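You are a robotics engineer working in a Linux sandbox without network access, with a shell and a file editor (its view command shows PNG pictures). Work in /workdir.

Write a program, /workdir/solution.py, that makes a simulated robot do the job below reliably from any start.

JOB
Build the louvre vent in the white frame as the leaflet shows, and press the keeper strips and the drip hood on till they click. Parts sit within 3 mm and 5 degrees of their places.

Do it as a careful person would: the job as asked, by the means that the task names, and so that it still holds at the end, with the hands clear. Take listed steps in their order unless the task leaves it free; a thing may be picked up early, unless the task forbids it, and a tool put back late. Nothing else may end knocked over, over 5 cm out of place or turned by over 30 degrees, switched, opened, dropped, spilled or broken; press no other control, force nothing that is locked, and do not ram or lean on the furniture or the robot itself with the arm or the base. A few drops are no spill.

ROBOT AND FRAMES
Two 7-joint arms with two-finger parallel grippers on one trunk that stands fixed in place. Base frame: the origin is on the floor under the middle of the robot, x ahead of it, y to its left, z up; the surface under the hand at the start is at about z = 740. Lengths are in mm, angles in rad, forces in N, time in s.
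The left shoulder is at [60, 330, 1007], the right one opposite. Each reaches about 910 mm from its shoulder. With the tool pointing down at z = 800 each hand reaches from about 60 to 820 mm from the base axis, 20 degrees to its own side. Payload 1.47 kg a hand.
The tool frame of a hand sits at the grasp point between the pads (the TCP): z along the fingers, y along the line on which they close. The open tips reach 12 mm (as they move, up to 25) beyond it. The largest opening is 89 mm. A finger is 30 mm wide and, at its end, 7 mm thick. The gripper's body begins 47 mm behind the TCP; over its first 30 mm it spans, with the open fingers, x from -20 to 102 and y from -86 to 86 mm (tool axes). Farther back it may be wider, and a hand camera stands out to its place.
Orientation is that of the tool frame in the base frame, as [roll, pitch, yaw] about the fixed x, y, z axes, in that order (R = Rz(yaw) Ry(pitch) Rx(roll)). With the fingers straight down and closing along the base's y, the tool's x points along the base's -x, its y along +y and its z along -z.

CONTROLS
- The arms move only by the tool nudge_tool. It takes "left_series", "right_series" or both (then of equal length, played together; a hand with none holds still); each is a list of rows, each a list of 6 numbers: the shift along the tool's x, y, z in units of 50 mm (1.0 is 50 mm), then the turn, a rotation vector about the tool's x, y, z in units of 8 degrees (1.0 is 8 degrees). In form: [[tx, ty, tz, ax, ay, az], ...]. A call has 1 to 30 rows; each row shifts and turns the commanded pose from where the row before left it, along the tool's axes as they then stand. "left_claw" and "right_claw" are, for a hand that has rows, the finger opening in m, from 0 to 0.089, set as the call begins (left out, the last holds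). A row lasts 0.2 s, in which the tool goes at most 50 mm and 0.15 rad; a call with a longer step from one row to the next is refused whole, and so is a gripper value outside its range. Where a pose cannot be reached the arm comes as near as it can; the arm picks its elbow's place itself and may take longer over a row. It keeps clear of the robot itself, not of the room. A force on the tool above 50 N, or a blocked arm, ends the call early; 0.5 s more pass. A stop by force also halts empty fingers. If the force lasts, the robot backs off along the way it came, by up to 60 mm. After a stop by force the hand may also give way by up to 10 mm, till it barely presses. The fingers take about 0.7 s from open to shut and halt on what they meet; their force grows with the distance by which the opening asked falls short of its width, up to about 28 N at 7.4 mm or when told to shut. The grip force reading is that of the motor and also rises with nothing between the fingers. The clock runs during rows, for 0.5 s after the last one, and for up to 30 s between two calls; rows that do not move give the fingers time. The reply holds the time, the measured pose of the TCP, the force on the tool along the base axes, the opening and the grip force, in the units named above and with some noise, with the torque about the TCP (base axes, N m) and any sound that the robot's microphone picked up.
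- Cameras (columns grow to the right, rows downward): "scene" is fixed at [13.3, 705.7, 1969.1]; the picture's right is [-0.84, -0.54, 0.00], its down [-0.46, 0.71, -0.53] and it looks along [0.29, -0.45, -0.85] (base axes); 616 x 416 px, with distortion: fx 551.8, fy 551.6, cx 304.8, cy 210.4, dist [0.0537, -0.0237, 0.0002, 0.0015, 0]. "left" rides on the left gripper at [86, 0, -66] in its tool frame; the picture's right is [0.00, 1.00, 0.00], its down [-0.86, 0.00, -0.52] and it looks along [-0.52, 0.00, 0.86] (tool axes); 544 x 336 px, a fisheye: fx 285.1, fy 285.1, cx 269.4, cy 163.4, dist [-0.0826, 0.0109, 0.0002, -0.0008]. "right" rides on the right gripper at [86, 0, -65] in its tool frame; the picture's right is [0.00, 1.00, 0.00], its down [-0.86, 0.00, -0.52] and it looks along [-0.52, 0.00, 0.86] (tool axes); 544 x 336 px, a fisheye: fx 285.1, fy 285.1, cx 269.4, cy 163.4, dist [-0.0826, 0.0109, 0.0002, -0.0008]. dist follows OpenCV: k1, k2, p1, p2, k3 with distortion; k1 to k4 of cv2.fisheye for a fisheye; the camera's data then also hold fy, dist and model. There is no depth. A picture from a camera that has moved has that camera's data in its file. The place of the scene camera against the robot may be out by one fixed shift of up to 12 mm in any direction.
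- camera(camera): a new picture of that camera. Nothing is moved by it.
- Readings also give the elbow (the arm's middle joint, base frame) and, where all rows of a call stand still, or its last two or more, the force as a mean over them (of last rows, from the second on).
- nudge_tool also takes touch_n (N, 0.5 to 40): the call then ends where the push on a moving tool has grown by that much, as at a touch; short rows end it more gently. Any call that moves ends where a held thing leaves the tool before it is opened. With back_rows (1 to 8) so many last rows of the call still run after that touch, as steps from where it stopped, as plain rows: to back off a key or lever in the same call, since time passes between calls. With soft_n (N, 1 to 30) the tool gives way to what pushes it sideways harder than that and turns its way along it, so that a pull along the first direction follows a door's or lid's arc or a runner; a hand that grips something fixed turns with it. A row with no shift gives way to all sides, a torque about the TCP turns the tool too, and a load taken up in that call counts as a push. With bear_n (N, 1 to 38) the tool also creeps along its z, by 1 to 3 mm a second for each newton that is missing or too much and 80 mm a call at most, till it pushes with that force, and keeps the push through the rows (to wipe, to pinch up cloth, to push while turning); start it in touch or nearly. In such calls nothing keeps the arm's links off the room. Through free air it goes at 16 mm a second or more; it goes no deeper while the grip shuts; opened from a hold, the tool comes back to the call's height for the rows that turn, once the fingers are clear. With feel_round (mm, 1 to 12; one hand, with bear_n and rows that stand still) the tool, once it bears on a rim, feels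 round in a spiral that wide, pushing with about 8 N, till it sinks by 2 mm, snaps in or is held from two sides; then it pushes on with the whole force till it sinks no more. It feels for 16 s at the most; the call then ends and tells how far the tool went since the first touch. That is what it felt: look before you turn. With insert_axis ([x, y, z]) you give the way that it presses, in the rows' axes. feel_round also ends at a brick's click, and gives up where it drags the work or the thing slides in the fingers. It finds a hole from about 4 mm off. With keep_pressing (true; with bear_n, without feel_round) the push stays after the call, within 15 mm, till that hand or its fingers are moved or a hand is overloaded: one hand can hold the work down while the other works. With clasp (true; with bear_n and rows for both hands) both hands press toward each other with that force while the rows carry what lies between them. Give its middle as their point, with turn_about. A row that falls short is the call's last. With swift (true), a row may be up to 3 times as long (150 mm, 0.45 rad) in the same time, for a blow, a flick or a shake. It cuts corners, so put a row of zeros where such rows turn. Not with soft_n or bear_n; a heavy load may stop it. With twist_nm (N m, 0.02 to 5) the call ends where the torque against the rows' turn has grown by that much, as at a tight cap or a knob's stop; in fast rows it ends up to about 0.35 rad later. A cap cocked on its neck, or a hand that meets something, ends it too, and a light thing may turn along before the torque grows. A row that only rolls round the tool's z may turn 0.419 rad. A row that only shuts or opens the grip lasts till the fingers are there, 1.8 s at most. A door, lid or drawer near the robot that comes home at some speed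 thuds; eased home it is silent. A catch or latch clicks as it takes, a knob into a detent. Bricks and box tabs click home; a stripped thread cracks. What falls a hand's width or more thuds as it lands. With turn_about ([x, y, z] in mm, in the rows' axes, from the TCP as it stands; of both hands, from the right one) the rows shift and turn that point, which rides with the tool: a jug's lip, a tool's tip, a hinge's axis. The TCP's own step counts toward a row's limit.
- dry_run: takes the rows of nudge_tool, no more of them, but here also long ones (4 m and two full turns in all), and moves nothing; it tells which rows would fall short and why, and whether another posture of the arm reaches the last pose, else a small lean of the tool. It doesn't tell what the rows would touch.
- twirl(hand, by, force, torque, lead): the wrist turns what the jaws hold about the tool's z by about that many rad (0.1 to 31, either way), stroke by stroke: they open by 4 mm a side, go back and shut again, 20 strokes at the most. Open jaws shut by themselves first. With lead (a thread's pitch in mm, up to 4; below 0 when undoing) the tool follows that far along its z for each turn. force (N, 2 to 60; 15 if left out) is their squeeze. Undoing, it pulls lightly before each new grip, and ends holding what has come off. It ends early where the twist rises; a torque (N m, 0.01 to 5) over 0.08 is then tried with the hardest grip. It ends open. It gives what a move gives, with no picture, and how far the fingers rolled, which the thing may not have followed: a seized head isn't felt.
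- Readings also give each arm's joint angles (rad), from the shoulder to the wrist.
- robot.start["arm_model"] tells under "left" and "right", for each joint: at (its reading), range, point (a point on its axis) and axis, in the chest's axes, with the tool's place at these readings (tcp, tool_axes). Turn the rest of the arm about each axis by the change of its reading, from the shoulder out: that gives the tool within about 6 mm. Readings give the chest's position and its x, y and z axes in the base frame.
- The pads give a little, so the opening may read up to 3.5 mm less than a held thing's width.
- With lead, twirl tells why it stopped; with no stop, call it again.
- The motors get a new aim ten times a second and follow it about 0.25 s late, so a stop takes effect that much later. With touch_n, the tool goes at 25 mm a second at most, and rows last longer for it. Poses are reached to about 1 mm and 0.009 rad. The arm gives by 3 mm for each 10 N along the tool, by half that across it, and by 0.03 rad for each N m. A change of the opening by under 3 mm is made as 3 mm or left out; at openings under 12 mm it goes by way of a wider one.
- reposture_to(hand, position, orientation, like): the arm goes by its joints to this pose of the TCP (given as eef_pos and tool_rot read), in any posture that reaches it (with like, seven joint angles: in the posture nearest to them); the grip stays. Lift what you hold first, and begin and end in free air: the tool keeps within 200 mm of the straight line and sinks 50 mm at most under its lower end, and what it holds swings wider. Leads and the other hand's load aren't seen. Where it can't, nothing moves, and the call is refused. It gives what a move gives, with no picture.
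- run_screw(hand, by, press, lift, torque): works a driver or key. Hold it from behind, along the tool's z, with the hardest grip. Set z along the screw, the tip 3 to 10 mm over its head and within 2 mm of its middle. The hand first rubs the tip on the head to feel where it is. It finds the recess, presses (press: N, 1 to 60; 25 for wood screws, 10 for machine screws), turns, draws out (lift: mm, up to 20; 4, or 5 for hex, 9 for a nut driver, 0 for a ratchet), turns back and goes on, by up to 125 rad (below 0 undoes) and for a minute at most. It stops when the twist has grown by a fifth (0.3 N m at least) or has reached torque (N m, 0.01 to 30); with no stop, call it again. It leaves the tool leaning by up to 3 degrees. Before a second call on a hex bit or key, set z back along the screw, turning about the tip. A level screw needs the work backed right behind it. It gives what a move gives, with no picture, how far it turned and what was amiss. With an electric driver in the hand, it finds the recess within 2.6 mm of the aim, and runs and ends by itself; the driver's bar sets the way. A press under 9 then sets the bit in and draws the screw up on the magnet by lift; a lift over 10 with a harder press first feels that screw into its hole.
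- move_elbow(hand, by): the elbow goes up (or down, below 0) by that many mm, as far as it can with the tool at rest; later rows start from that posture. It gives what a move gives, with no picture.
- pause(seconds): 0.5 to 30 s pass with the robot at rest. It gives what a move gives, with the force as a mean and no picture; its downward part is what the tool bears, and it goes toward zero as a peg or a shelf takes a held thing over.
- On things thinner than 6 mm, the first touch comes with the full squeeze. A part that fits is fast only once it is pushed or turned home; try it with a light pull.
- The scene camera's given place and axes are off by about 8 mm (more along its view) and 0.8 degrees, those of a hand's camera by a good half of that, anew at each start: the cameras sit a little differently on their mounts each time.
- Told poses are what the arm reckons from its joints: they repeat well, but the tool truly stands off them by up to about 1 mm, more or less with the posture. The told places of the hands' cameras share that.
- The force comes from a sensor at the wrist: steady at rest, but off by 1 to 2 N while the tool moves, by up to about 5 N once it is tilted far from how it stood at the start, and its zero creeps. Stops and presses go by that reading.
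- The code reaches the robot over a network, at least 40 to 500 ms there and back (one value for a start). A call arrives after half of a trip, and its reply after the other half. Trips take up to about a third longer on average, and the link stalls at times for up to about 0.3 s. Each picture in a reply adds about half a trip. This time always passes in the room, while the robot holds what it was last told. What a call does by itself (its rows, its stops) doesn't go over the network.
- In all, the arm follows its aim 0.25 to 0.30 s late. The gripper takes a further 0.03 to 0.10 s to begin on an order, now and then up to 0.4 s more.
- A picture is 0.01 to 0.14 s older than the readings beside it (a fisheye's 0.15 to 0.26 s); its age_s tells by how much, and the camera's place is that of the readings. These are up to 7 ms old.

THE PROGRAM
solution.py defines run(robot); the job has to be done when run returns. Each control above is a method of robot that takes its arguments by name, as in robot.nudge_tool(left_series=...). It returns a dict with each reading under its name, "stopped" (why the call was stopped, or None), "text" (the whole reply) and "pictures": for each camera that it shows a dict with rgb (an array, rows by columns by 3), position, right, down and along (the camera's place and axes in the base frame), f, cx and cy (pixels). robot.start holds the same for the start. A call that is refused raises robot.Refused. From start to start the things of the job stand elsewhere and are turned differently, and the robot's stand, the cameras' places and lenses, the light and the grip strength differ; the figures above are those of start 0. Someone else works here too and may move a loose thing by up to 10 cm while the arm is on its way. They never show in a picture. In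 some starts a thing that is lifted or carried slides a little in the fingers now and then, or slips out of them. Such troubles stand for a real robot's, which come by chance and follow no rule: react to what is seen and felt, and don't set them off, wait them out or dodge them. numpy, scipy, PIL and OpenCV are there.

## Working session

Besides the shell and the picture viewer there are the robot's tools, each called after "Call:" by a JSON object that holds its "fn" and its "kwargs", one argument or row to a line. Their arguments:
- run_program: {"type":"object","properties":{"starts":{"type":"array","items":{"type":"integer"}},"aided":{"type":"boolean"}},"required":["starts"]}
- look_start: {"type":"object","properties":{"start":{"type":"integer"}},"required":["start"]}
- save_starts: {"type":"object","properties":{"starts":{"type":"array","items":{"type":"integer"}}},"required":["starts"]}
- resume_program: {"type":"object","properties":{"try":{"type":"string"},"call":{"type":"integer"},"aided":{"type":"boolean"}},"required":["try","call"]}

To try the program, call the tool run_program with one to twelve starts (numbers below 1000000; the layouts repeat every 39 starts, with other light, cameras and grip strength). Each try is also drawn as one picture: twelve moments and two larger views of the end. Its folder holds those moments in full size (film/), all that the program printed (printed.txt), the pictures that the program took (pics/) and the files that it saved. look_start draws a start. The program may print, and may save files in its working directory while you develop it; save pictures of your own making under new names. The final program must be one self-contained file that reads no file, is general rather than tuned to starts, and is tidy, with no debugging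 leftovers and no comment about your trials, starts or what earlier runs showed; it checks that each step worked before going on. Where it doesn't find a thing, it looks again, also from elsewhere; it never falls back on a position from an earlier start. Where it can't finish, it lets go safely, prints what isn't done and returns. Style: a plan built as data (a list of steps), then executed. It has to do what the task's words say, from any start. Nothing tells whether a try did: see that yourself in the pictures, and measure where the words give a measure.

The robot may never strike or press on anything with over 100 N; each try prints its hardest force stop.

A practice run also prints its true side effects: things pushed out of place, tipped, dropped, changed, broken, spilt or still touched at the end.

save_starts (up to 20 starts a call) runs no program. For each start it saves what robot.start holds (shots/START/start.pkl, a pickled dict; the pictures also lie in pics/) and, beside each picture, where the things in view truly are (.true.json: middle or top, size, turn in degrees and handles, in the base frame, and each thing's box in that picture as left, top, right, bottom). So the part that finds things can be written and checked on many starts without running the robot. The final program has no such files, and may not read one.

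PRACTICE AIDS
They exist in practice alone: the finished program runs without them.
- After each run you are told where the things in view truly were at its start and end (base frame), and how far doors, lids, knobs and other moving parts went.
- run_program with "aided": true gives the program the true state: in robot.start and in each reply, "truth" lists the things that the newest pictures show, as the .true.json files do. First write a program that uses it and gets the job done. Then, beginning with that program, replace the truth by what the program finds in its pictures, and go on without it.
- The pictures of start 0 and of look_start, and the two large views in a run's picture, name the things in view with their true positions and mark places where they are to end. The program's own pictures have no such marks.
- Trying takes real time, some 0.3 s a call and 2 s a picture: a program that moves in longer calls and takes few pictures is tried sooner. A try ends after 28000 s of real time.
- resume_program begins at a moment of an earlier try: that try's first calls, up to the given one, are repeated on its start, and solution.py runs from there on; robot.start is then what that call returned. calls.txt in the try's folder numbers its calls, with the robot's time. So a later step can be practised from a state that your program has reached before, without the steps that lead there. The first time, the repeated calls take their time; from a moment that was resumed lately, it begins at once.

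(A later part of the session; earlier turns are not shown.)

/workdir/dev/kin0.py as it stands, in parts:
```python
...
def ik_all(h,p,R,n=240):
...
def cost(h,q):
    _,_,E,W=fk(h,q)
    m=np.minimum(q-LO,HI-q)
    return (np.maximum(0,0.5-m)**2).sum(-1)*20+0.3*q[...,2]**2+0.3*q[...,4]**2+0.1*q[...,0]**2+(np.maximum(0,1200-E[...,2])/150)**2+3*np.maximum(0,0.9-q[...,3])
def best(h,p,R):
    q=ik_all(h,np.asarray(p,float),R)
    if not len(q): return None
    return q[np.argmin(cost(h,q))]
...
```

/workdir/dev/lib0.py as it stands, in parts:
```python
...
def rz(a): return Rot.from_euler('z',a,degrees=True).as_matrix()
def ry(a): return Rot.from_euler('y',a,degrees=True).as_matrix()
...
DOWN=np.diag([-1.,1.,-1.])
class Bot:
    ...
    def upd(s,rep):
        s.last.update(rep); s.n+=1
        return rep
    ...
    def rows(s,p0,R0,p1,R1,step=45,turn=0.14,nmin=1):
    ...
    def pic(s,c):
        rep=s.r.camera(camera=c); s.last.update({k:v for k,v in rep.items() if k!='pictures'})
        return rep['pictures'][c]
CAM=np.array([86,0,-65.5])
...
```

View /workdir/tmp/a.png

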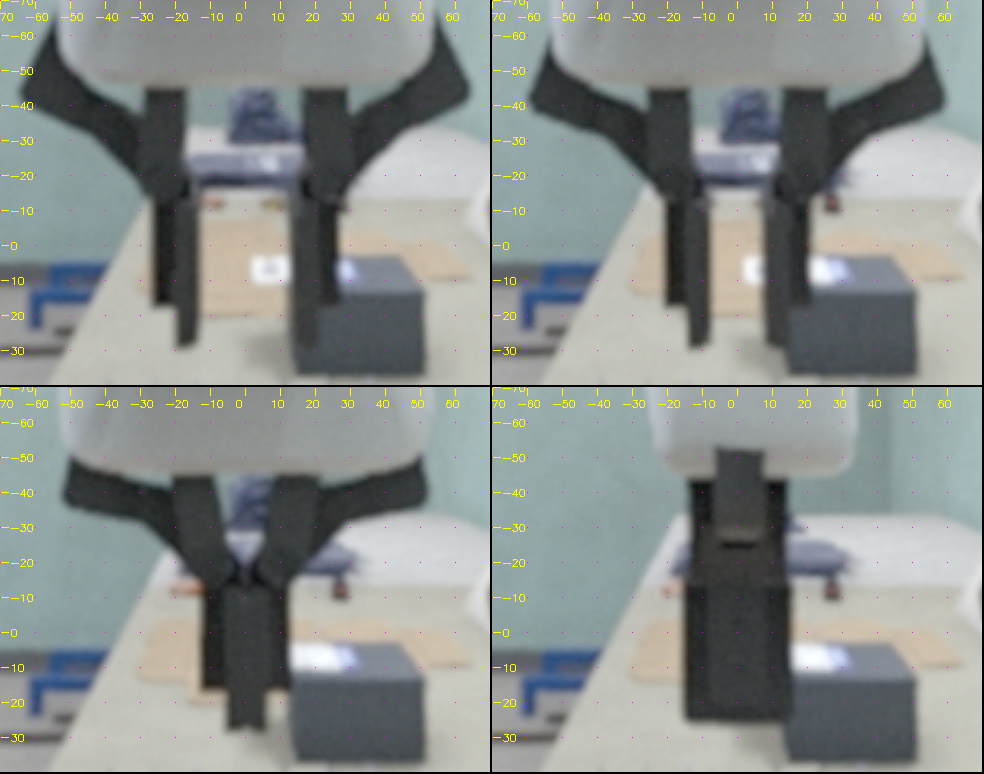

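View /workdir/runs/010_start1/pics/000_scene.png

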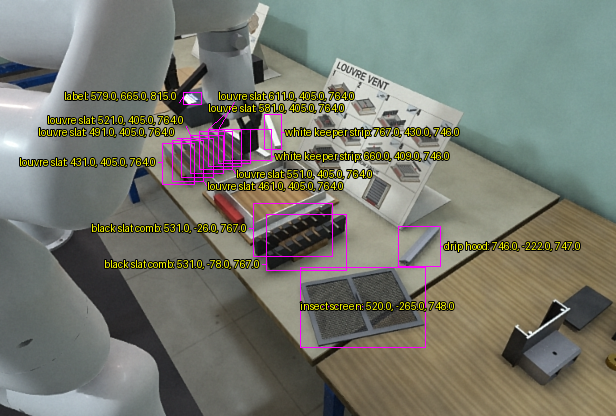

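```bash
cd /workdir; cat tmp/lst.py; python3 tmp/lst.py $(seq 0 38) | cut -c1-330; cat shots/1/pics/*scene*.true.json | head -c 1500
```

```text
import json,sys,glob
for s in map(int,sys.argv[1:]):
    th={}
    for c in ['scene','right','left']:
        for t in json.load(open(f'shots/{s}/pics/000_{c}.true.json'))['things']:
            th[(t['name'],tuple(t['centre']))]=t
    print('== start',s)
    sl=sorted([t for t in th.values() if t['name']=='louvre slat'],key=lambda t:t['centre'])
    if sl: print('  slats',len(sl),sl[0]['centre'],sl[-1]['centre'],set(t['yaw'] for t in sl),sl[0]['size'],set(t['tilt'] for t in sl))
    for t in sorted(th.values(),key=lambda t:t['name']):
        if t['name'] in('louvre slat',): continue
        if t['name'] in ('insect screen','black slat comb','white keeper strip','drip hood','leaflet') or s==0:
            print('  ',t['name'],t['centre'],t['size'],t['yaw'],t['tilt'],{k:v for k,v in t.items() if k not in('name','centre','size','yaw','tilt','box','foot_top_z')})
    print('   others',sorted(set(t['name'] for t in th.values())-{'insect screen','black slat comb','white keeper strip','drip hood','leaflet','louvre slat'}))
== start 0
  slats 7 [331.0, 405.0, 764.0] [511.0, 405.0, 764.0] {-90.0} [188.0, 3.0, 38.0] {0}
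   black slat comb [431.0, -26.0, 767.0] [12.0, 213.0, 47.0] -90.0 0 {}
   black slat comb [431.0, -78.0, 767.0] [12.0, 213.0, 47.0] -90.0 0 {}
   drip hood [711.0, -124.0, 747.0] [148.0, 25.0, 15.0] -152.0 0 {}
   insect screen [409.0, -259.0, 748.0] [156.0, 212.0, 17.0] 4.0 0 {}
   label [479.0, 665.0, 815.0] [76.0, 90.0, 0.0] -90.0 0 {}
   label feeder [517.0, 665.0, 777.0] [120.0, 118.0, 75.0] -90.0 0 {}
   leaflet [782.0, 250.0, 873.0] [420.0, 193.0, 265.0] -83.0 0 {}
   white keeper strip [583.0, 412.0, 746.0] [19.0, 212.0, 12.0] 2.0 0 {}
   white keeper strip [633.0, 219.0, 746.0] [19.0, 212.0, 12.0] 0.0 0 {}
   others ['label', 'label feeder']
== start 1
  slats 7 [431.0, 405.0, 764.0] [611.0, 405.0, 764.0] {-90.0} [188.0, 3.0, 38.0] {0}
   black slat comb [531.0, -26.0, 767.0] [12.0, 213.0, 47.0] -90.0 0 {}
   black slat comb [531.0, -78.0, 767.0] [12.0, 213.0, 47.0] -90.0 0 {}
   drip hood [746.0, -222.0, 747.0] [148.0, 25.0, 15.0] 14.0 0 {}
   insect screen [520.0, -265.0, 748.0] [156.0, 212.0, 17.0] 67.0 0 {}
   white keeper strip [660.0, 409.0, 746.0] [19.0, 212.0, 12.0] 6.0 0 {}
   white keeper strip [767.0, 430.0, 746.0] [19.0, 212.0, 12.0] -23.0 0 {}
   others ['label']
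== start 2
  slats 7 [381.0, 205.0, 764.0] [561.0, 205.0, 764.0] {-90.0} [188.0, 3.0, 38.0] {0}
   black slat comb [481.0, -226.0, 767.0] [12.0, 213.0, 47.0] -90.0 0 {}
   black slat comb [360.0, -28.0, 763.0] [12.0, 213.0, 47.0] -2.0 0 {}
   drip hood [747.0, -405.0, 747.0] [148.0, 25.0, 15.0] -26.0 0 {}
   insect screen [458.0, -440.0, 748.0] [156.0, 212.0, 17.0] -162.0 0 {}
   white keeper strip [602.0, 220.0, 746.0] [19.0, 212.0, 12.0] -2.0 0 {}
   white keeper strip [666.0, 262.0, 746.0] [19.0, 212.0, 12.0] -10.0 0 {}
   others ['label', 'mailer right front ear', 'mailer right inner wall']
== start 3
  slats 7 [381.0, 255.0, 764.0] [561.0, 255.0, 764.0] {-90.0} [188.0, 3.0, 38.0] {0}
   black slat comb [481.0, -176.0, 767.0] [12.0, 213.0, 47.0] -90.0 0 {}
   black slat comb [689.0, -276.0, 763.0] [12.0, 213.0, 47.0] -100.0 0 {}
   drip hood [801.0, -333.0, 747.0] [148.0, 25.0, 15.0] 2.0 0 {}
   insect screen [468.0, -431.0, 748.0] [156.0, 212.0, 17.0] -168.0 0 {}
   white keeper strip [634.0, 250.0, 746.0] [19.0, 212.0, 12.0] 3.0 0 {}
   white keeper strip [768.0, 356.0, 746.0] [19.0, 212.0, 12.0] 155.0 0 {}
   others ['label']
== start 4
  slats 7 [381.0, 305.0, 764.0] [561.0, 305.0, 764.0] {-90.0} [188.0, 3.0, 38.0] {0}
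   black slat comb [481.0, -126.0, 767.0] [12.0, 213.0, 47.0] -90.0 0 {}
   black slat comb [344.0, 114.0, 763.0] [12.0, 213.0, 47.0] -179.0 0 {}
   drip hood [645.0, -194.0, 747.0] [148.0, 25.0, 15.0] -91.0 0 {}
   insect screen [453.0, -289.0, 748.0] [156.0, 212.0, 17.0] -91.0 0 {}
   leaflet [843.0, -69.0, 873.0] [420.0, 193.0, 265.0] -91.0 0 {}
   white keeper strip [615.0, 315.0, 746.0] [19.0, 212.0, 12.0] 4.0 0 {}
   white keeper strip [821.0, 305.0, 746.0] [19.0, 212.0, 12.0] -144.0 0 {}
   others ['label', 'label feeder']
== start 5
  slats 7 [381.0, 355.0, 764.0] [561.0, 355.0, 764.0] {-90.0} [188.0, 3.0, 38.0] {0}
   black slat comb [481.0, -76.0, 767.0] [12.0, 213.0, 47.0] -90.0 0 {}
   black slat comb [481.0, -128.0, 767.0] [12.0, 213.0, 47.0] -90.0 0 {}
   drip hood [689.0, -172.0, 747.0] [148.0, 25.0, 15.0] 95.0 0 {}
   insect screen [573.0, -287.0, 748.0] [156.0, 212.0, 17.0] -179.0 0 {}
   leaflet [852.0, -24.0, 873.0] [420.0, 193.0, 265.0] -88.0 0 {}
   white keeper strip [610.0, 384.0, 746.0] [19.0, 212.0, 12.0] 5.0 0 {}
   white keeper strip [789.0, 375.0, 746.0] [19.0, 212.0, 12.0] 179.0 0 {}
   others []
== start 6
  slats 7 [381.0, 355.0, 764.0] [561.0, 355.0, 764.0] {-90.0} [188.0, 3.0, 38.0] {0}
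   black slat comb [526.0, -51.0, 763.0] [12.0, 213.0, 47.0] 93.0 0 {}
   black slat comb [481.0, -128.0, 767.0] [12.0, 213.0, 47.0] -90.0 0 {}
   drip hood [714.0, -279.0, 747.0] [148.0, 25.0, 15.0] 141.0 0 {}
   insect screen [439.0, -287.0, 748.0] [156.0, 212.0, 17.0] 32.0 0 {}
   leaflet [841.0, 23.0, 873.0] [420.0, 193.0, 265.0] -104.0 0 {}
   white keeper strip [614.0, 413.0, 746.0] [19.0, 212.0, 12.0] 4.0 0 {}
   white keeper strip [767.0, 414.0, 746.0] [19.0, 212.0, 12.0] -165.0 0 {}
   others []
== start 7
  slats 7 [481.0, 255.0, 764.0] [661.0, 255.0, 764.0] {-90.0} [188.0, 3.0, 38.0] {0}
   black slat comb [581.0, -176.0, 767.0] [12.0, 213.0, 47.0] -90.0 0 {}
   black slat comb [581.0, -228.0, 767.0] [12.0, 213.0, 47.0] -90.0 0 {}
   drip hood [867.0, -238.0, 747.0] [148.0, 25.0, 15.0] 179.0 0 {}
   insect screen [677.0, -447.0, 748.0] [156.0, 212.0, 17.0] 13.0 0 {}
   white keeper strip [716.0, 249.0, 746.0] [19.0, 212.0, 12.0] -5.0 0 {}
   white keeper strip [869.0, 326.0, 746.0] [19.0, 212.0, 12.0] 118.0 0 {}
   others []
== start 8
  slats 7 [381.0, 255.0, 764.0] [561.0, 255.0, 764.0] {-90.0} [188.0, 3.0, 38.0] {0}
   black slat comb [481.0, -176.0, 767.0] [12.0, 213.0, 47.0] -90.0 0 {}
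   black slat comb [481.0, -228.0, 767.0] [12.0, 213.0, 47.0] -90.0 0 {}
   drip hood [781.0, -325.0, 747.0] [148.0, 25.0, 15.0] -2.0 0 {}
   insect screen [518.0, -367.0, 748.0] [156.0, 212.0, 17.0] 85.0 0 {}
   white keeper strip [619.0, 256.0, 746.0] [19.0, 212.0, 12.0] 3.0 0 {}
   white keeper strip [690.0, 304.0, 746.0] [19.0, 212.0, 12.0] -7.0 0 {}
   others ['label', 'label feeder']
== start 9
  slats 7 [381.0, 255.0, 764.0] [561.0, 255.0, 764.0] {-90.0} [188.0, 3.0, 38.0] {0}
   black slat comb [706.0, 92.0, 763.0] [12.0, 213.0, 47.0] -177.0 0 {}
   black slat comb [481.0, -228.0, 767.0] [12.0, 213.0, 47.0] -90.0 0 {}
   drip hood [804.0, -321.0, 747.0] [148.0, 25.0, 15.0] -141.0 0 {}
   insect screen [487.0, -405.0, 748.0] [156.0, 212.0, 17.0] -148.0 0 {}
   white keeper strip [610.0, 272.0, 746.0] [19.0, 212.0, 12.0] -6.0 0 {}
   white keeper strip [666.0, 329.0, 746.0] [19.0, 212.0, 12.0] -179.0 0 {}
   others ['label']
== start 10
  slats 7 [381.0, 255.0, 764.0] [561.0, 255.0, 764.0] {-90.0} [188.0, 3.0, 38.0] {0}
   black slat comb [481.0, -176.0, 767.0] [12.0, 213.0, 47.0] -90.0 0 {}
   black slat comb [481.0, -228.0, 767.0] [12.0, 213.0, 47.0] -90.0 0 {}
   drip hood [669.0, -282.0, 747.0] [148.0, 25.0, 15.0] -74.0 0 {}
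   insect screen [485.0, -402.0, 748.0] [156.0, 212.0, 17.0] 115.0 0 {}
   white keeper strip [612.0, 237.0, 746.0] [19.0, 212.0, 12.0] -9.0 0 {}
   white keeper strip [678.0, 258.0, 746.0] [19.0, 212.0, 12.0] -4.0 0 {}
   others ['label', 'label feeder']
== start 11
  slats 7 [331.0, 355.0, 764.0] [511.0, 355.0, 764.0] {-90.0} [188.0, 3.0, 38.0] {0}
   black slat comb [636.0, -21.0, 763.0] [12.0, 213.0, 47.0] -172.0 0 {}
   black slat comb [431.0, -128.0, 767.0] [12.0, 213.0, 47.0] -90.0 0 {}
   drip hood [677.0, -276.0, 747.0] [148.0, 25.0, 15.0] -152.0 0 {}
   insect screen [381.0, -296.0, 748.0] [156.0, 212.0, 17.0] -10.0 0 {}
   leaflet [803.0, 106.0, 873.0] [420.0, 193.0, 265.0] -86.0 0 {}
   white keeper strip [634.0, 455.0, 746.0] [19.0, 212.0, 12.0] -104.0 0 {}
   white keeper strip [648.0, 234.0, 746.0] [19.0, 212.0, 12.0] 2.0 0 {}
   others ['label', 'label feeder']
== start 12
  slats 7 [431.0, 305.0, 764.0] [611.0, 305.0, 764.0] {-90.0} [188.0, 3.0, 38.0] {0}
   black slat comb [531.0, -126.0, 767.0] [12.0, 213.0, 47.0] -90.0 0 {}
   black slat comb [531.0, -178.0, 767.0] [12.0, 213.0, 47.0] -90.0 0 {}
   drip hood [746.0, -201.0, 747.0] [148.0, 25.0, 15.0] -84.0 0 {}
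   insect screen [533.0, -399.0, 748.0] [156.0, 212.0, 17.0] 10.0 0 {}
   white keeper strip [666.0, 327.0, 746.0] [19.0, 212.0, 12.0] 3.0 0 {}
   white keeper strip [792.0, 422.0, 746.0] [19.0, 212.0, 12.0] 176.0 0 {}
   others []
== start 13
  slats 7 [381.0, 205.0, 764.0] [561.0, 205.0, 764.0] {-90.0} [188.0, 3.0, 38.0] {0}
   black slat comb [481.0, -226.0, 767.0] [12.0, 213.0, 47.0] -90.0 0 {}
   black slat comb [481.0, -278.0, 767.0] [12.0, 213.0, 47.0] -90.0 0 {}
   drip hood [757.0, -356.0, 747.0] [148.0, 25.0, 15.0] 115.0 0 {}
   insect screen [484.0, -484.0, 748.0] [156.0, 212.0, 17.0] -32.0 0 {}
   white keeper strip [611.0, 207.0, 746.0] [19.0, 212.0, 12.0] 9.0 0 {}
   white keeper strip [682.0, 141.0, 746.0] [19.0, 212.0, 12.0] 10.0 0 {}
   others ['label', 'label feeder']
== start 14
  slats 7 [331.0, 405.0, 764.0] [511.0, 405.0, 764.0] {-90.0} [188.0, 3.0, 38.0] {0}
   black slat comb [431.0, -26.0, 767.0] [12.0, 213.0, 47.0] -90.0 0 {}
   black slat comb [431.0, -78.0, 767.0] [12.0, 213.0, 47.0] -90.0 0 {}
   drip hood [632.0, -27.0, 747.0] [148.0, 25.0, 15.0] -114.0 0 {}
   insect screen [618.0, -253.0, 748.0] [156.0, 212.0, 17.0] 98.0 0 {}
   leaflet [798.0, 161.0, 873.0] [420.0, 193.0, 265.0] -88.0 0 {}
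   white keeper strip [565.0, 411.0, 746.0] [19.0, 212.0, 12.0] 0.0 0 {}
   white keeper strip [635.0, 439.0, 746.0] [19.0, 212.0, 12.0] -5.0 0 {}
   others ['label', 'label feeder']
== start 15
  slats 7 [381.0, 355.0, 764.0] [561.0, 355.0, 764.0] {-90.0} [188.0, 3.0, 38.0] {0}
   black slat comb [481.0, -76.0, 767.0] [12.0, 213.0, 47.0] -90.0 0 {}
   black slat comb [714.0, -83.0, 763.0] [12.0, 213.0, 47.0] -92.0 0 {}
   drip hood [864.0, -186.0, 747.0] [148.0, 25.0, 15.0] 159.0 0 {}
   insect screen [484.0, -300.0, 748.0] [156.0, 212.0, 17.0] 55.0 0 {}
   white keeper strip [643.0, 384.0, 746.0] [19.0, 212.0, 12.0] 12.0 0 {}
   white keeper strip [710.0, 178.0, 746.0] [19.0, 212.0, 12.0] 176.0 0 {}
   others []
== start 16
  slats 7 [481.0, 355.0, 764.0] [661.0, 355.0, 764.0] {-90.0} [188.0, 3.0, 38.0] {0}
   black slat comb [581.0, -76.0, 767.0] [12.0, 213.0, 47.0] -90.0 0 {}
   black slat comb [581.0, -128.0, 767.0] [12.0, 213.0, 47.0] -90.0 0 {}
   drip hood [772.0, -155.0, 747.0] [148.0, 25.0, 15.0] -143.0 0 {}
   insect screen [561.0, -251.0, 748.0] [156.0, 212.0, 17.0] -97.0 0 {}
   white keeper strip [722.0, 398.0, 746.0] [19.0, 212.0, 12.0] -3.0 0 {}
   white keeper strip [849.0, 430.0, 746.0] [19.0, 212.0, 12.0] -48.0 0 {}
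   others []
== start 17
  slats 7 [431.0, 305.0, 764.0] [611.0, 305.0, 764.0] {-90.0} [188.0, 3.0, 38.0] {0}
   black slat comb [531.0, -126.0, 767.0] [12.0, 213.0, 47.0] -90.0 0 {}
   black slat comb [620.0, -258.0, 763.0] [12.0, 213.0, 47.0] 165.0 0 {}
   drip hood [738.0, -255.0, 747.0] [148.0, 25.0, 15.0] 100.0 0 {}
   insect screen [471.0, -361.0, 748.0] [156.0, 212.0, 17.0] -12.0 0 {}
   white keeper strip [680.0, 299.0, 746.0] [19.0, 212.0, 12.0] -15.0 0 {}
   white keeper strip [716.0, 27.0, 746.0] [19.0, 212.0, 12.0] 177.0 0 {}
   others []
== start 18
  slats 7 [431.0, 305.0, 764.0] [611.0, 305.0, 764.0] {-90.0} [188.0, 3.0, 38.0] {0}
   black slat comb [639.0, -242.0, 763.0] [12.0, 213.0, 47.0] 172.0 0 {}
   black slat comb [760.0, -132.0, 763.0] [12.0, 213.0, 47.0] 6.0 0 {}
   drip hood [706.0, -262.0, 747.0] [148.0, 25.0, 15.0] -86.0 0 {}
   insect screen [480.0, -329.0, 748.0] [156.0, 212.0, 17.0] -179.0 0 {}
   white keeper strip [802.0, 321.0, 746.0] [19.0, 212.0, 12.0] -102.0 0 {}
   white keeper strip [753.0, 145.0, 746.0] [19.0, 212.0, 12.0] -12.0 0 {}
   others ['label', 'label feeder']
== start 19
  slats 7 [481.0, 305.0, 764.0] [661.0, 305.0, 764.0] {-90.0} [188.0, 3.0, 38.0] {0}
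   black slat comb [581.0, -126.0, 767.0] [12.0, 213.0, 47.0] -90.0 0 {}
   black slat comb [581.0, -178.0, 767.0] [12.0, 213.0, 47.0] -90.0 0 {}
   drip hood [852.0, -291.0, 747.0] [148.0, 25.0, 15.0] -157.0 0 {}
   insect screen [552.0, -389.0, 748.0] [156.0, 212.0, 17.0] -151.0 0 {}
   white keeper strip [706.0, 286.0, 746.0] [19.0, 212.0, 12.0] 0.0 0 {}
   white keeper strip [798.0, 307.0, 746.0] [19.0, 212.0, 12.0] -180.0 0 {}
   others []
== start 20
  slats 7 [431.0, 255.0, 764.0] [611.0, 255.0, 764.0] {-90.0} [188.0, 3.0, 38.0] {0}
   black slat comb [531.0, -176.0, 767.0] [12.0, 213.0, 47.0] -90.0 0 {}
   black slat comb [531.0, -228.0, 767.0] [12.0, 213.0, 47.0] -90.0 0 {}
   drip hood [839.0, -332.0, 747.0] [148.0, 25.0, 15.0] 18.0 0 {}
   insect screen [599.0, -404.0, 748.0] [156.0, 212.0, 17.0] 96.0 0 {}
   white keeper strip [663.0, 260.0, 746.0] [19.0, 212.0, 12.0] 1.0 0 {}
   white keeper strip [717.0, 274.0, 746.0] [19.0, 212.0, 12.0] -2.0 0 {}
   others ['label', 'mailer right front ear', 'mailer right inner wall']
== start 21
  slats 7 [331.0, 305.0, 764.0] [511.0, 305.0, 764.0] {-90.0} [188.0, 3.0, 38.0] {0}
   black slat comb [431.0, -126.0, 767.0] [12.0, 213.0, 47.0] -90.0 0 {}
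   black slat comb [431.0, -178.0, 767.0] [12.0, 213.0, 47.0] -90.0 0 {}
   drip hood [658.0, -301.0, 747.0] [148.0, 25.0, 15.0] -70.0 0 {}
   insect screen [479.0, -376.0, 748.0] [156.0, 212.0, 17.0] -92.0 0 {}
   leaflet [811.0, 53.0, 873.0] [420.0, 193.0, 265.0] -102.0 0 {}
   white keeper strip [558.0, 332.0, 746.0] [19.0, 212.0, 12.0] -179.0 0 {}
   white keeper strip [712.0, 367.0, 746.0] [19.0, 212.0, 12.0] -114.0 0 {}
   others ['label']
== start 22
  slats 7 [431.0, 405.0, 764.0] [611.0, 405.0, 764.0] {-90.0} [188.0, 3.0, 38.0] {0}
   black slat comb [531.0, -26.0, 767.0] [12.0, 213.0, 47.0] -90.0 0 {}
   black slat comb [531.0, -78.0, 767.0] [12.0, 213.0, 47.0] -90.0 0 {}
   drip hood [756.0, 42.0, 747.0] [148.0, 25.0, 15.0] 79.0 0 {}
   insect screen [531.0, -286.0, 748.0] [156.0, 212.0, 17.0] -119.0 0 {}
   white keeper strip [386.0, 514.0, 746.0] [19.0, 212.0, 12.0] -2.0 0 {}
   white keeper strip [722.0, 334.0, 746.0] [19.0, 212.0, 12.0] -166.0 0 {}
   others []
== start 23
  slats 7 [431.0, 255.0, 764.0] [611.0, 255.0, 764.0] {-90.0} [188.0, 3.0, 38.0] {0}
   black slat comb [531.0, -176.0, 767.0] [12.0, 213.0, 47.0] -90.0 0 {}
   black slat comb [656.0, -315.0, 763.0] [12.0, 213.0, 47.0] -178.0 0 {}
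   drip hood [764.0, -332.0, 747.0] [148.0, 25.0, 15.0] 29.0 0 {}
   insect screen [510.0, -434.0, 748.0] [156.0, 212.0, 17.0] -151.0 0 {}
   white keeper strip [662.0, 292.0, 746.0] [19.0, 212.0, 12.0] 2.0 0 {}
   white keeper strip [803.0, 295.0, 746.0] [19.0, 212.0, 12.0] 75.0 0 {}
   others ['label', 'label feeder']
== start 24
  slats 7 [331.0, 305.0, 764.0] [511.0, 305.0, 764.0] {-90.0} [188.0, 3.0, 38.0] {0}
   black slat comb [426.0, -102.0, 763.0] [12.0, 213.0, 47.0] -88.0 0 {}
   black slat comb [431.0, -178.0, 767.0] [12.0, 213.0, 47.0] -90.0 0 {}
   drip hood [700.0, -240.0, 747.0] [148.0, 25.0, 15.0] 7.0 0 {}
   insect screen [417.0, -359.0, 748.0] [156.0, 212.0, 17.0] -58.0 0 {}
   white keeper strip [635.0, 392.0, 746.0] [19.0, 212.0, 12.0] 56.0 0 {}
   white keeper strip [644.0, 182.0, 746.0] [19.0, 212.0, 12.0] -6.0 0 {}
   others ['label']
== start 25
  slats 7 [381.0, 255.0, 764.0] [561.0, 255.0, 764.0] {-90.0} [188.0, 3.0, 38.0] {0}
   black slat comb [481.0, -176.0, 767.0] [12.0, 213.0, 47.0] -90.0 0 {}
   black slat comb [481.0, -228.0, 767.0] [12.0, 213.0, 47.0] -90.0 0 {}
   drip hood [643.0, -253.0, 747.0] [148.0, 25.0, 15.0] -109.0 0 {}
   insect screen [443.0, -438.0, 748.0] [156.0, 212.0, 17.0] 161.0 0 {}
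   white keeper strip [612.0, 266.0, 746.0] [19.0, 212.0, 12.0] -4.0 0 {}
   white keeper strip [704.0, 25.0, 746.0] [19.0, 212.0, 12.0] 176.0 0 {}
   others []
== start 26
  slats 7 [331.0, 205.0, 764.0] [511.0, 205.0, 764.0] {-90.0} [188.0, 3.0, 38.0] {0}
   black slat comb [641.0, -220.0, 763.0] [12.0, 213.0, 47.0] 0.0 0 {}
   black slat comb [431.0, -278.0, 767.0] [12.0, 213.0, 47.0] -90.0 0 {}
   drip hood [724.0, -384.0, 747.0] [148.0, 25.0, 15.0] -14.0 0 {}
   insect screen [450.0, -464.0, 748.0] [156.0, 212.0, 17.0] 118.0 0 {}
   white keeper strip [562.0, 199.0, 746.0] [19.0, 212.0, 12.0] -8.0 0 {}
   white keeper strip [650.0, 93.0, 746.0] [19.0, 212.0, 12.0] 175.0 0 {}
   others []
== start 27
  slats 7 [431.0, 305.0, 764.0] [611.0, 305.0, 764.0] {-90.0} [188.0, 3.0, 38.0] {0}
   black slat comb [531.0, -126.0, 767.0] [12.0, 213.0, 47.0] -90.0 0 {}
   black slat comb [531.0, -178.0, 767.0] [12.0, 213.0, 47.0] -90.0 0 {}
   drip hood [782.0, -321.0, 747.0] [148.0, 25.0, 15.0] -13.0 0 {}
   insect screen [514.0, -388.0, 748.0] [156.0, 212.0, 17.0] 125.0 0 {}
   white keeper strip [665.0, 322.0, 746.0] [19.0, 212.0, 12.0] -3.0 0 {}
   white keeper strip [818.0, 394.0, 746.0] [19.0, 212.0, 12.0] -13.0 0 {}
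   others ['label']
== start 28
  slats 7 [381.0, 305.0, 764.0] [561.0, 305.0, 764.0] {-90.0} [188.0, 3.0, 38.0] {0}
   black slat comb [481.0, -126.0, 767.0] [12.0, 213.0, 47.0] -90.0 0 {}
   black slat comb [362.0, 71.0, 763.0] [12.0, 213.0, 47.0] 174.0 0 {}
   drip hood [709.0, -240.0, 747.0] [148.0, 25.0, 15.0] -126.0 0 {}
   insect screen [530.0, -371.0, 748.0] [156.0, 212.0, 17.0] 16.0 0 {}
   white keeper strip [627.0, 328.0, 746.0] [19.0, 212.0, 12.0] 4.0 0 {}
   white keeper strip [702.0, 312.0, 746.0] [19.0, 212.0, 12.0] -7.0 0 {}
   others []
== start 29
  slats 7 [431.0, 205.0, 764.0] [611.0, 205.0, 764.0] {-90.0} [188.0, 3.0, 38.0] {0}
   black slat comb [400.0, -44.0, 763.0] [12.0, 213.0, 47.0] 168.0 0 {}
   black slat comb [460.0, -314.0, 763.0] [12.0, 213.0, 47.0] 26.0 0 {}
   drip hood [704.0, -227.0, 747.0] [148.0, 25.0, 15.0] 60.0 0 {}
   insect screen [724.0, -432.0, 748.0] [156.0, 212.0, 17.0] -72.0 0 {}
   white keeper strip [697.0, 227.0, 746.0] [19.0, 212.0, 12.0] 18.0 0 {}
   white keeper strip [732.0, -10.0, 746.0] [19.0, 212.0, 12.0] 178.0 0 {}
   others []
== start 30
  slats 7 [481.0, 205.0, 764.0] [661.0, 205.0, 764.0] {-90.0} [188.0, 3.0, 38.0] {0}
   black slat comb [769.0, -168.0, 763.0] [12.0, 213.0, 47.0] -6.0 0 {}
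   black slat comb [581.0, -278.0, 767.0] [12.0, 213.0, 47.0] -90.0 0 {}
   drip hood [747.0, -384.0, 747.0] [148.0, 25.0, 15.0] 109.0 0 {}
   insect screen [556.0, -429.0, 748.0] [156.0, 212.0, 17.0] 137.0 0 {}
   white keeper strip [716.0, 261.0, 746.0] [19.0, 212.0, 12.0] 4.0 0 {}
   white keeper strip [785.0, 207.0, 746.0] [19.0, 212.0, 12.0] -2.0 0 {}
   others ['label', 'mailer right front ear', 'mailer right inner wall']
== start 31
  slats 7 [381.0, 355.0, 764.0] [561.0, 355.0, 764.0] {-90.0} [188.0, 3.0, 38.0] {0}
   black slat comb [481.0, -76.0, 767.0] [12.0, 213.0, 47.0] -90.0 0 {}
   black slat comb [481.0, -128.0, 767.0] [12.0, 213.0, 47.0] -90.0 0 {}
   drip hood [753.0, -211.0, 747.0] [148.0, 25.0, 15.0] -166.0 0 {}
   insect screen [496.0, -337.0, 748.0] [156.0, 212.0, 17.0] -127.0 0 {}
   white keeper strip [605.0, 347.0, 746.0] [19.0, 212.0, 12.0] -2.0 0 {}
   white keeper strip [745.0, 378.0, 746.0] [19.0, 212.0, 12.0] -107.0 0 {}
   others []
== start 32
  slats 7 [531.0, 405.0, 764.0] [711.0, 405.0, 764.0] {-90.0} [188.0, 3.0, 38.0] {0}
   black slat comb [631.0, -26.0, 767.0] [12.0, 213.0, 47.0] -90.0 0 {}
   black slat comb [631.0, -78.0, 767.0] [12.0, 213.0, 47.0] -90.0 0 {}
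   drip hood [818.0, -29.0, 747.0] [148.0, 25.0, 15.0] 75.0 0 {}
   insect screen [593.0, -279.0, 748.0] [156.0, 212.0, 17.0] 147.0 0 {}
   white keeper strip [766.0, 430.0, 746.0] [19.0, 212.0, 12.0] -4.0 0 {}
   white keeper strip [917.0, 471.0, 746.0] [19.0, 212.0, 12.0] -84.0 0 {}
   others []
== start 33
  slats 7 [481.0, 255.0, 764.0] [661.0, 255.0, 764.0] {-90.0} [188.0, 3.0, 38.0] {0}
   black slat comb [547.0, -300.0, 763.0] [12.0, 213.0, 47.0] -91.0 0 {}
   black slat comb [581.0, -228.0, 767.0] [12.0, 213.0, 47.0] -90.0 0 {}
   drip hood [726.0, -268.0, 747.0] [148.0, 25.0, 15.0] -89.0 0 {}
   insect screen [555.0, -430.0, 748.0] [156.0, 212.0, 17.0] 77.0 0 {}
   white keeper strip [709.0, 128.0, 746.0] [19.0, 212.0, 12.0] 87.0 0 {}
   white keeper strip [806.0, 286.0, 746.0] [19.0, 212.0, 12.0] -106.0 0 {}
   others ['label', 'mailer right front ear', 'mailer right inner wall']
== start 34
  slats 7 [481.0, 205.0, 764.0] [661.0, 205.0, 764.0] {-90.0} [188.0, 3.0, 38.0] {0}
   black slat comb [581.0, -226.0, 767.0] [12.0, 213.0, 47.0] -90.0 0 {}
   black slat comb [581.0, -278.0, 767.0] [12.0, 213.0, 47.0] -90.0 0 {}
   drip hood [733.0, -370.0, 747.0] [148.0, 25.0, 15.0] -6.0 0 {}
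   insect screen [520.0, -470.0, 748.0] [156.0, 212.0, 17.0] 1.0 0 {}
   white keeper strip [710.0, 230.0, 746.0] [19.0, 212.0, 12.0] -4.0 0 {}
   white keeper strip [886.0, 193.0, 746.0] [19.0, 212.0, 12.0] -71.0 0 {}
   others []
== start 35
  slats 7 [481.0, 255.0, 764.0] [661.0, 255.0, 764.0] {-90.0} [188.0, 3.0, 38.0] {0}
   black slat comb [581.0, -176.0, 767.0] [12.0, 213.0, 47.0] -90.0 0 {}
   black slat comb [581.0, -228.0, 767.0] [12.0, 213.0, 47.0] -90.0 0 {}
   drip hood [797.0, -233.0, 747.0] [148.0, 25.0, 15.0] 20.0 0 {}
   insect screen [553.0, -338.0, 748.0] [156.0, 212.0, 17.0] -92.0 0 {}
   white keeper strip [707.0, 243.0, 746.0] [19.0, 212.0, 12.0] -8.0 0 {}
   white keeper strip [779.0, 239.0, 746.0] [19.0, 212.0, 12.0] -11.0 0 {}
   others []
== start 36
  slats 7 [331.0, 305.0, 764.0] [511.0, 305.0, 764.0] {-90.0} [188.0, 3.0, 38.0] {0}
   black slat comb [431.0, -126.0, 767.0] [12.0, 213.0, 47.0] -90.0 0 {}
   black slat comb [431.0, -178.0, 767.0] [12.0, 213.0, 47.0] -90.0 0 {}
   drip hood [685.0, -286.0, 747.0] [148.0, 25.0, 15.0] 151.0 0 {}
   insect screen [441.0, -347.0, 748.0] [156.0, 212.0, 17.0] 57.0 0 {}
   white keeper strip [554.0, 290.0, 746.0] [19.0, 212.0, 12.0] 1.0 0 {}
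   white keeper strip [660.0, 218.0, 746.0] [19.0, 212.0, 12.0] -7.0 0 {}
   others []
== start 37
  slats 7 [381.0, 255.0, 764.0] [561.0, 255.0, 764.0] {-90.0} [188.0, 3.0, 38.0] {0}
   black slat comb [481.0, -176.0, 767.0] [12.0, 213.0, 47.0] -90.0 0 {}
   black slat comb [481.0, -228.0, 767.0] [12.0, 213.0, 47.0] -90.0 0 {}
   drip hood [692.0, -238.0, 747.0] [148.0, 25.0, 15.0] 59.0 0 {}
   insect screen [523.0, -366.0, 748.0] [156.0, 212.0, 17.0] 168.0 0 {}
   white keeper strip [618.0, 236.0, 746.0] [19.0, 212.0, 12.0] -6.0 0 {}
   white keeper strip [710.0, 286.0, 746.0] [19.0, 212.0, 12.0] 175.0 0 {}
   others ['label', 'label feeder']
== start 38
  slats 7 [531.0, 305.0, 764.0] [711.0, 305.0, 764.0] {-90.0} [188.0, 3.0, 38.0] {0}
   black slat comb [631.0, -126.0, 767.0] [12.0, 213.0, 47.0] -90.0 0 {}
   black slat comb [631.0, -178.0, 767.0] [12.0, 213.0, 47.0] -90.0 0 {}
   drip hood [738.0, -293.0, 747.0] [148.0, 25.0, 15.0] 92.0 0 {}
   insect screen [590.0, -326.0, 748.0] [156.0, 212.0, 17.0] -175.0 0 {}
   white keeper strip [766.0, 370.0, 746.0] [19.0, 212.0, 12.0] -171.0 0 {}
   white keeper strip [891.0, 238.0, 746.0] [19.0, 212.0, 12.0] 17.0 0 {}
   others ['mailer right front ear']
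{"time_s": 0.0, "things": [{"name": "insect screen", "centre": [520.0, -265.0, 748.0], "size": [156.0, 212.0, 17.0], "yaw": 67.0, "tilt": 0, "foot_top_z": [740.0, 757.0], "box": [300, 267, 425, 347]}, {"name": "black slat comb", "centre": [531.0, -26.0, 767.0], "size": [12.0, 213.0, 47.0], "yaw": -90.0, "tilt": 0, "foot_top_z": [744.0, 791.0], "box": [253, 203, 332, 256]}, {"name": "black slat comb", "centre": [531.0, -78.0, 767.0], "size": [12.0, 213.0, 47.0], "yaw": -90.0, "tilt": 0, "foot_top_z": [744.0, 791.0], "box": [266, 214, 346, 270]}, {"name": "louvre slat", "centre": [431.0, 405.0, 764.0], "size": [188.0, 3.0, 38.0], "yaw": -90.0, "tilt": 0, "foot_top_z": [745.0, 783.0], "box": [162, 143, 194, 184]}, {"name": "louvre slat", "centre": [461.0, 405.0, 764.0], "size": [188.0, 3.0, 38.0], "yaw": -90.0, "tilt": 0, "foot_top_z": [745.0, 783.0], "box": [172, 140, 203, 181]}, {"name": "louvre slat", "centre": [491.0, 405.0, 764.0], "size": [188.0, 3.0, 38.0], "yaw": -90.0, "tilt": 0, "foot_top_z": [745.0, 783.0], "box": [181, 138, 213, 177]}, {"name": "louvre slat", "centre": [521.0, 405.0, 764.0], "size": [188.0, 3.0, 38.0], "yaw": -90.0, "tilt": 0, "foot_top_z": [745.0, 783.0], "box": [190, 135, 223, 173]}, {"name": "louvre slat", "centre": [551.0, 405.0, 764.0], "size": [188.0, 3.0, 38.0], "yaw": -90.0, "tilt": 0, "foot_top_z": [745.0, 783.0], "box": [199, 131, 232, 169]}, {"name": "louvre slat", "centre": [581.0, 405.0, 764.0], "size": [188.0, 3.0, 38.0], "yaw": -90.0, 
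```

```bash
cd /workdir; cat > tmp/mklay.py <<'E'
import json,pickle
out={}
for s in range(39):
    th={}
    for c in ['scene','right','left']:
        for t in json.load(open(f'shots/{s}/pics/000_{c}.true.json'))['things']:
            th[(t['name'],tuple(t['centre']))]=t
    out[s]=list(th.values())
pickle.dump(out,open('tmp/lay.pkl','wb'))
E
python3 tmp/mklay.py
cat > dev/arm0.py <<'E'
def shift(x=0.,y=0.,z=0.):
    T=np.eye(4); T[:3,3]=x,y,z; return T
def turn(axis,deg):
    T=np.eye(4); T[:3,:3]=Rot.from_euler(axis,deg,degrees=True).as_matrix(); return T
inv=np.linalg.inv
TDOWN=turn('y',180)
def tip(gap): return 12+math.sqrt(55**2-(35.465-(89-gap)/2)**2)-42.04
class Arm:
    def __init__(s,b,h): s.b=b; s.h=h; s.aim=s.pose
    @property
    def pose(s):
        p,R=s.b.pose(s.h); T=np.eye(4); T[:3,:3]=R; T[:3,3]=p; return T
    def rd(s,k): return np.array(s.b.last[s.h+'_'+k])
    def err(s,T=None):
        T=s.aim if T is None else T; P=s.pose
        return np.r_[P[:3,3]-T[:3,3],np.degrees(Rot.from_matrix(P[:3,:3]@T[:3,:3].T).as_rotvec())]
    def say(s,tag,rep,T=None):
        txt=[l for l in rep['text'].split('\n') if 'sound' in l.lower() or 'click' in l.lower() or 'thud' in l.lower() or 'hear' in l.lower()]
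        print(s.h[0],tag,'p',s.pose[:3,3],'e',s.err(T),'F',s.rd('ft_force'),'M',s.rd('torque'),'g',s.rd('finger_gap'),s.rd('grip_force'),(rep['stopped'] or '')[:70],txt or '')
    def go(s,T,claw=None,step=40,rot=0.12,still=0,tag=None,**kw):
        A=s.aim; rows=s.b.rows(A[:3,3],A[:3,:3],T[:3,3],T[:3,:3],step,rot)+[[0.]*6]*still
        while rows:
            a={s.h+'_series':rows[:30]}; rows=rows[30:]
            if claw is not None: a[s.h+'_claw']=claw/1000
            rep=s.b.upd(s.b.r.nudge_tool(**a,**kw))
            if rep['stopped']: break
        s.aim=T.copy()
        if rep['stopped']:
            if "row's line" in rep['stopped']:
                d=T[:3,3]-A[:3,3]; f=np.clip((s.pose[:3,3]-A[:3,3])@d/(d@d+1e-9),0,1); s.aim[:3,3]=A[:3,3]+f*d
                s.aim[:3,:3]=A[:3,:3]@Rot.from_rotvec(f*Rot.from_matrix(A[:3,:3].T@T[:3,:3]).as_rotvec()).as_matrix()
            else: s.aim=s.pose
        if tag: s.say(tag,rep,T)
        return rep
    def claw(s,mm,n=1,tag='claw'):
        rep=s.b.upd(s.b.r.nudge_tool(**{s.h+'_series':[[0.]*6]*n,s.h+'_claw':mm/1000}))
        if tag: s.say(tag,rep)
        return rep
    def rest(s,t=0.6,tag=None):
        rep=s.b.upd(s.b.r.pause(seconds=t))
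        if tag: s.say(tag,rep)
    def jump(s,T,near=None):
        q=best(s.h,T[:3,3],T[:3,:3])
        if near is not None:
            q0=best(s.h,near[:3,3],near[:3,:3]); qs=ik_all(s.h,T[:3,3],T[:3,:3]); q=qs[np.argmin(((qs-q0)**2).sum(1))]
        rep=s.b.upd(s.b.r.reposture_to(hand=s.h,position=[float(v) for v in T[:3,3]],orientation=[float(v) for v in Rot.from_matrix(T[:3,:3]).as_euler('xyz')],like=[float(v) for v in q]))
        s.aim=T.copy()
        if rep['stopped'] or abs(s.err()).max()>2: s.say('jump',rep)
    def rise(s,z=900):
        if s.aim[2,3]<z: s.go(shift(z=z-s.aim[2,3])@s.aim)
    def over(s,T,z=900):
        s.rise(z); s.jump(shift(z=max(0,z-T[2,3]))@T,T)
    def snap(s,tag):
        s.rest(); pic=s.b.pic(s.h); o='left' if s.h=='right' else 'right'
        s.b.views.append(dict(h=s.h,pic=pic,pose=s.b.pose(s.h),tag=tag,gap=s.b.last[s.h+'_finger_gap'],other=s.b.pose(o),ogap=s.b.last[o+'_finger_gap']))
        pickle.dump(s.b.views,open('views.pkl','wb'))
    def watch(s,tgt,az,el,d):
        R=rz(az)@ry(-(58.9-el))@DOWN; al=R@np.array([-0.516,0,0.8566]); T=np.eye(4); T[:3,:3]=R; T[:3,3]=np.array(tgt,float)-al*d-R@CAM
        s.over(T); s.go(T)
E
cat > dev/e7.py <<'E'
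FR=shift(565.5,135,740)
def screen(L,R):
    G=shift(z=6.5+tip(3))@TDOWN@turn('z',90)
    P=shift(520,-265,740)@turn('z',67-90); Q=FR@shift(z=13)
    cands=[(f,g) for f in (0,180) for g in (0,180)]
    def c(fg):
        qs=[best('right',T[:3,3],T[:3,:3]) for T in (P@turn('z',fg[0])@G,Q@turn('z',fg[1])@G)]
        return 1e9 if any(q is None for q in qs) else sum(cost('right',q) for q in qs)
    f,g=min(cands,key=c); print(f,g,c((f,g)))
    A=P@turn('z',f)@G; B=Q@turn('z',g)@G
    R.over(A); R.claw(25); R.go(shift(z=12)@A,tag='pre'); R.snap('screen pre'); R.go(A,touch_n=4,step=4,tag='down'); R.claw(0); R.rest(tag='held')
    R.go(shift(z=20)@A,step=10); R.rest(tag='up'); R.snap('screen held')
    L.watch((565,135,790),-90,30,260)
    R.over(B); R.go(shift(z=52)@B,tag='above'); L.snap('screen above'); R.snap('screen above')
    R.go(shift(z=-3)@B,touch_n=3,step=3,tag='in'); R.rest(tag='rest'); L.snap('screen in')
    R.claw(20); R.rise(); R.jump(shift(400,-300,1000)@TDOWN)
def comb(L,R,y,side):
    G=shift(z=46.9-16+tip(12))@TDOWN
    A=shift(531,y,744)@G; B=FR@shift(0,side*88,13)@G
    L.over(A); L.claw(30); L.go(shift(z=22)@A,tag='pre'); L.go(A,touch_n=4,step=4,tag='down'); L.claw(0); L.rest(tag='held')
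    L.go(shift(z=25)@A,step=10); L.rest(tag='up'); L.snap('comb held')
    L.over(B,920); L.go(shift(z=50)@B,tag='above'); R.watch((565,135+side*88,810),90,20,220);R.snap('comb above'); L.snap('comb above')
    L.go(shift(z=-3)@B,touch_n=3,step=3,tag='in'); L.rest(tag='rest'); R.snap('comb in')
    L.claw(24); L.rise(); R.snap('comb free'); R.rise(); R.jump(shift(400,-300,1000)@TDOWN)
def run(robot):
    b=Bot(robot); L=Arm(b,'left'); R=Arm(b,'right')
    screen(L,R)
    comb(L,R,-26,1); comb(L,R,-78,-1)
E
cat dev/lib0.py dev/kin0.py dev/arm0.py dev/e7.py > solution.py
```

```text
(no output)
```

Call:
{"fn": "run_program", "kwargs": {
  "starts": [1]
}}

```text
start 1: the program ran to its end; ended at 141 s after 86 calls; force stops 0; side effects: none; picture: runs/011_start1/film.png
truly, at the start (base frame, mm): insect screen middle [520.0, -265.0, 748.0], turned 67.0 degrees; black slat comb middle [531.0, -26.0, 767.0], turned -90.0 degrees; black slat comb middle [531.0, -78.0, 767.0], turned -90.0 degrees; louvre slat middle [431.0, 405.0, 764.0], turned -90.0 degrees; louvre slat middle [461.0, 405.0, 764.0], turned -90.0 degrees; louvre slat middle [491.0, 405.0, 764.0], turned -90.0 degrees; louvre slat middle [521.0, 405.0, 764.0], turned -90.0 degrees; louvre slat middle [551.0, 405.0, 764.0], turned -90.0 degrees; louvre slat middle [581.0, 405.0, 764.0], turned -90.0 degrees; louvre slat middle [611.0, 405.0, 764.0], turned -90.0 degrees; white keeper strip middle [660.0, 409.0, 746.0], turned 6.0 degrees; white keeper strip middle [767.0, 430.0, 746.0], turned -23.0 degrees; drip hood middle [746.0, -222.0, 747.0], turned 14.0 degrees; label middle [579.0, 665.0, 815.0], turned -90.0 degrees
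truly, at the end (base frame, mm): insect screen middle [565.0, 135.0, 761.0], turned 90.0 degrees; black slat comb middle [566.0, 223.0, 777.0], turned -90.0 degrees; black slat comb middle [566.0, 47.0, 777.0], turned -90.0 degrees; louvre slat middle [431.0, 405.0, 764.0], turned -90.0 degrees; louvre slat middle [461.0, 405.0, 764.0], turned -90.0 degrees; louvre slat middle [491.0, 405.0, 764.0], turned -90.0 degrees; louvre slat middle [521.0, 405.0, 764.0], turned -90.0 degrees; louvre slat middle [551.0, 405.0, 764.0], turned -90.0 degrees; louvre slat middle [581.0, 405.0, 764.0], turned -90.0 degrees; louvre slat middle [611.0, 405.0, 764.0], turned -90.0 degrees; white keeper strip middle [660.0, 409.0, 746.0], turned 6.0 degrees; white keeper strip middle [767.0, 430.0, 746.0], turned -23.0 degrees; drip hood middle [746.0, -222.0, 747.0], turned 14.0 degrees; leaflet middle [840.0, 54.0, 873.0], turned -89.0 degrees
 0.2  -0.1   0.09  0.    0.03] F [0.1 0.  0.1] M [0.01 0.01 0.01] g 29.6 0.1  
l pre p [530.7 -25.7 821.6] e [-0.3   0.3  -0.18  0.09  0.11  0.03] F [ 0.1 -0.3 -0.4] M [0.05 0.02 0.01] g 29.6 0.2  
l down p [531.4 -26.2 799.8] e [ 0.4  -0.2   0.02  0.09  0.    0.03] F [ 0.1 -0.2  0.1] M [0.05 0.02 0.  ] g 29.6 0.2  
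l claw p [531.3 -26.1 799.7] e [ 0.3  -0.1  -0.08  0.09  0.    0.03] F [0.2 0.  0.2] M [ 0.02  0.04 -0.01] g 12.0 27.7  
l held p [531.3 -26.1 799.7] e [ 0.3  -0.1  -0.08  0.09  0.    0.03] F [0.1 0.  0.2] M [0.03 0.03 0.01] g 12.0 28.0  
l up p [530.6 -25.8 824.2] e [-0.4   0.2  -0.58  0.09  0.    0.03] F [ 0.4 -0.1 -0.9] M [0.02 0.05 0.  ] g 12.0 27.8  
l above p [565.2 222.9 859.3] e [-0.3  -0.1   0.52  0.09  0.11 -0.21] F [ 0.3 -0.2 -0.5] M [0.03 0.04 0.01] g 12.0 27.5  
l in p [566.  223.  808.6] e [ 0.5   0.    2.82  0.09  0.11 -0.09] F [-0.3  0.4 -0.1] M [ 0.04 -0.04  0.05] g 12.0 27.9 stopped in row 18 (left hand): the force on the tool changed by as muc 
l rest p [566.1 223.1 808.5] e [ 0.6   0.1  -0.1   0.09 -0.   -0.09] F [-0.2  0.3 -0.1] M [ 0.03 -0.01  0.03] g 12.0 28.1  
l claw p [566.1 223.1 808.6] e [ 0.6   0.1  -0.    0.09 -0.   -0.09] F [0. 0. 0.] M [0.01 0.01 0.  ] g 24.4 0.1  
l claw p [531.2 -77.9 900.1] e [ 0.2   0.1   0.1  -0.03  0.17  0.09] F [ 0.2  0.1 -0.1] M [ 0.    0.04 -0.01] g 29.6 0.1  
l pre p [531.  -77.8 821.8] e [0.   0.2  0.02 0.09 0.29 0.09] F [ 0.2  0.1 -0.4] M [0.   0.05 0.  ] g 29.6 0.0  
l down p [531.1 -78.1 799.8] e [ 0.1  -0.1   0.02 -0.03  0.17  0.09] F [ 0.4 -0.1 -0.1] M [0.02 0.07 0.01] g 29.6 0.0  
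l claw p [531.  -78.1 799.7] e [ 0.   -0.1  -0.08 -0.03  0.17  0.09] F [0.2 0.1 0. ] M [0.01 0.04 0.  ] g 12.0 27.7  
l held p [531.  -78.1 799.7] e [ 0.   -0.1  -0.08 -0.03  0.17  0.09] F [ 0.4  0.1 -0.1] M [0.01 0.07 0.  ] g 12.0 27.6  
l up p [531.1 -77.8 824.4] e [ 0.1   0.2  -0.38 -0.03  0.17  0.09] F [ 0.4 -0.1 -0.9] M [0.03 0.05 0.  ] g 12.0 27.9  
l above p [565.8  46.9 858.6] e [ 0.3  -0.1  -0.18 -0.09 -0.17 -0.03] F [ 0.8 -0.1 -0.1] M [0.01 0.12 0.  ] g 12.0 27.8  
l in p [565.3  46.7 808.5] e [-0.2  -0.3   2.72  0.03  0.11 -0.03] F [-0.1  0.2  1.2] M [ 0.07  0.3  -0.05] g 12.0 27.9 stopped in row 18 (left hand): the force on the tool changed by as muc 
l rest p [565.5  46.6 808.5] e [ 0.   -0.4  -0.    0.03 -0.   -0.03] F [0.3 0.1 1.7] M [ 0.06  0.36 -0.06] g 12.0 27.7  
l claw p [565.7  46.7 809.6] e [ 0.2  -0.3   1.1  -0.03 -0.11 -0.02] F [ 0.5 -0.2 -0.3] M [ 0.04  0.07 -0.01] g 24.4 0.1
```

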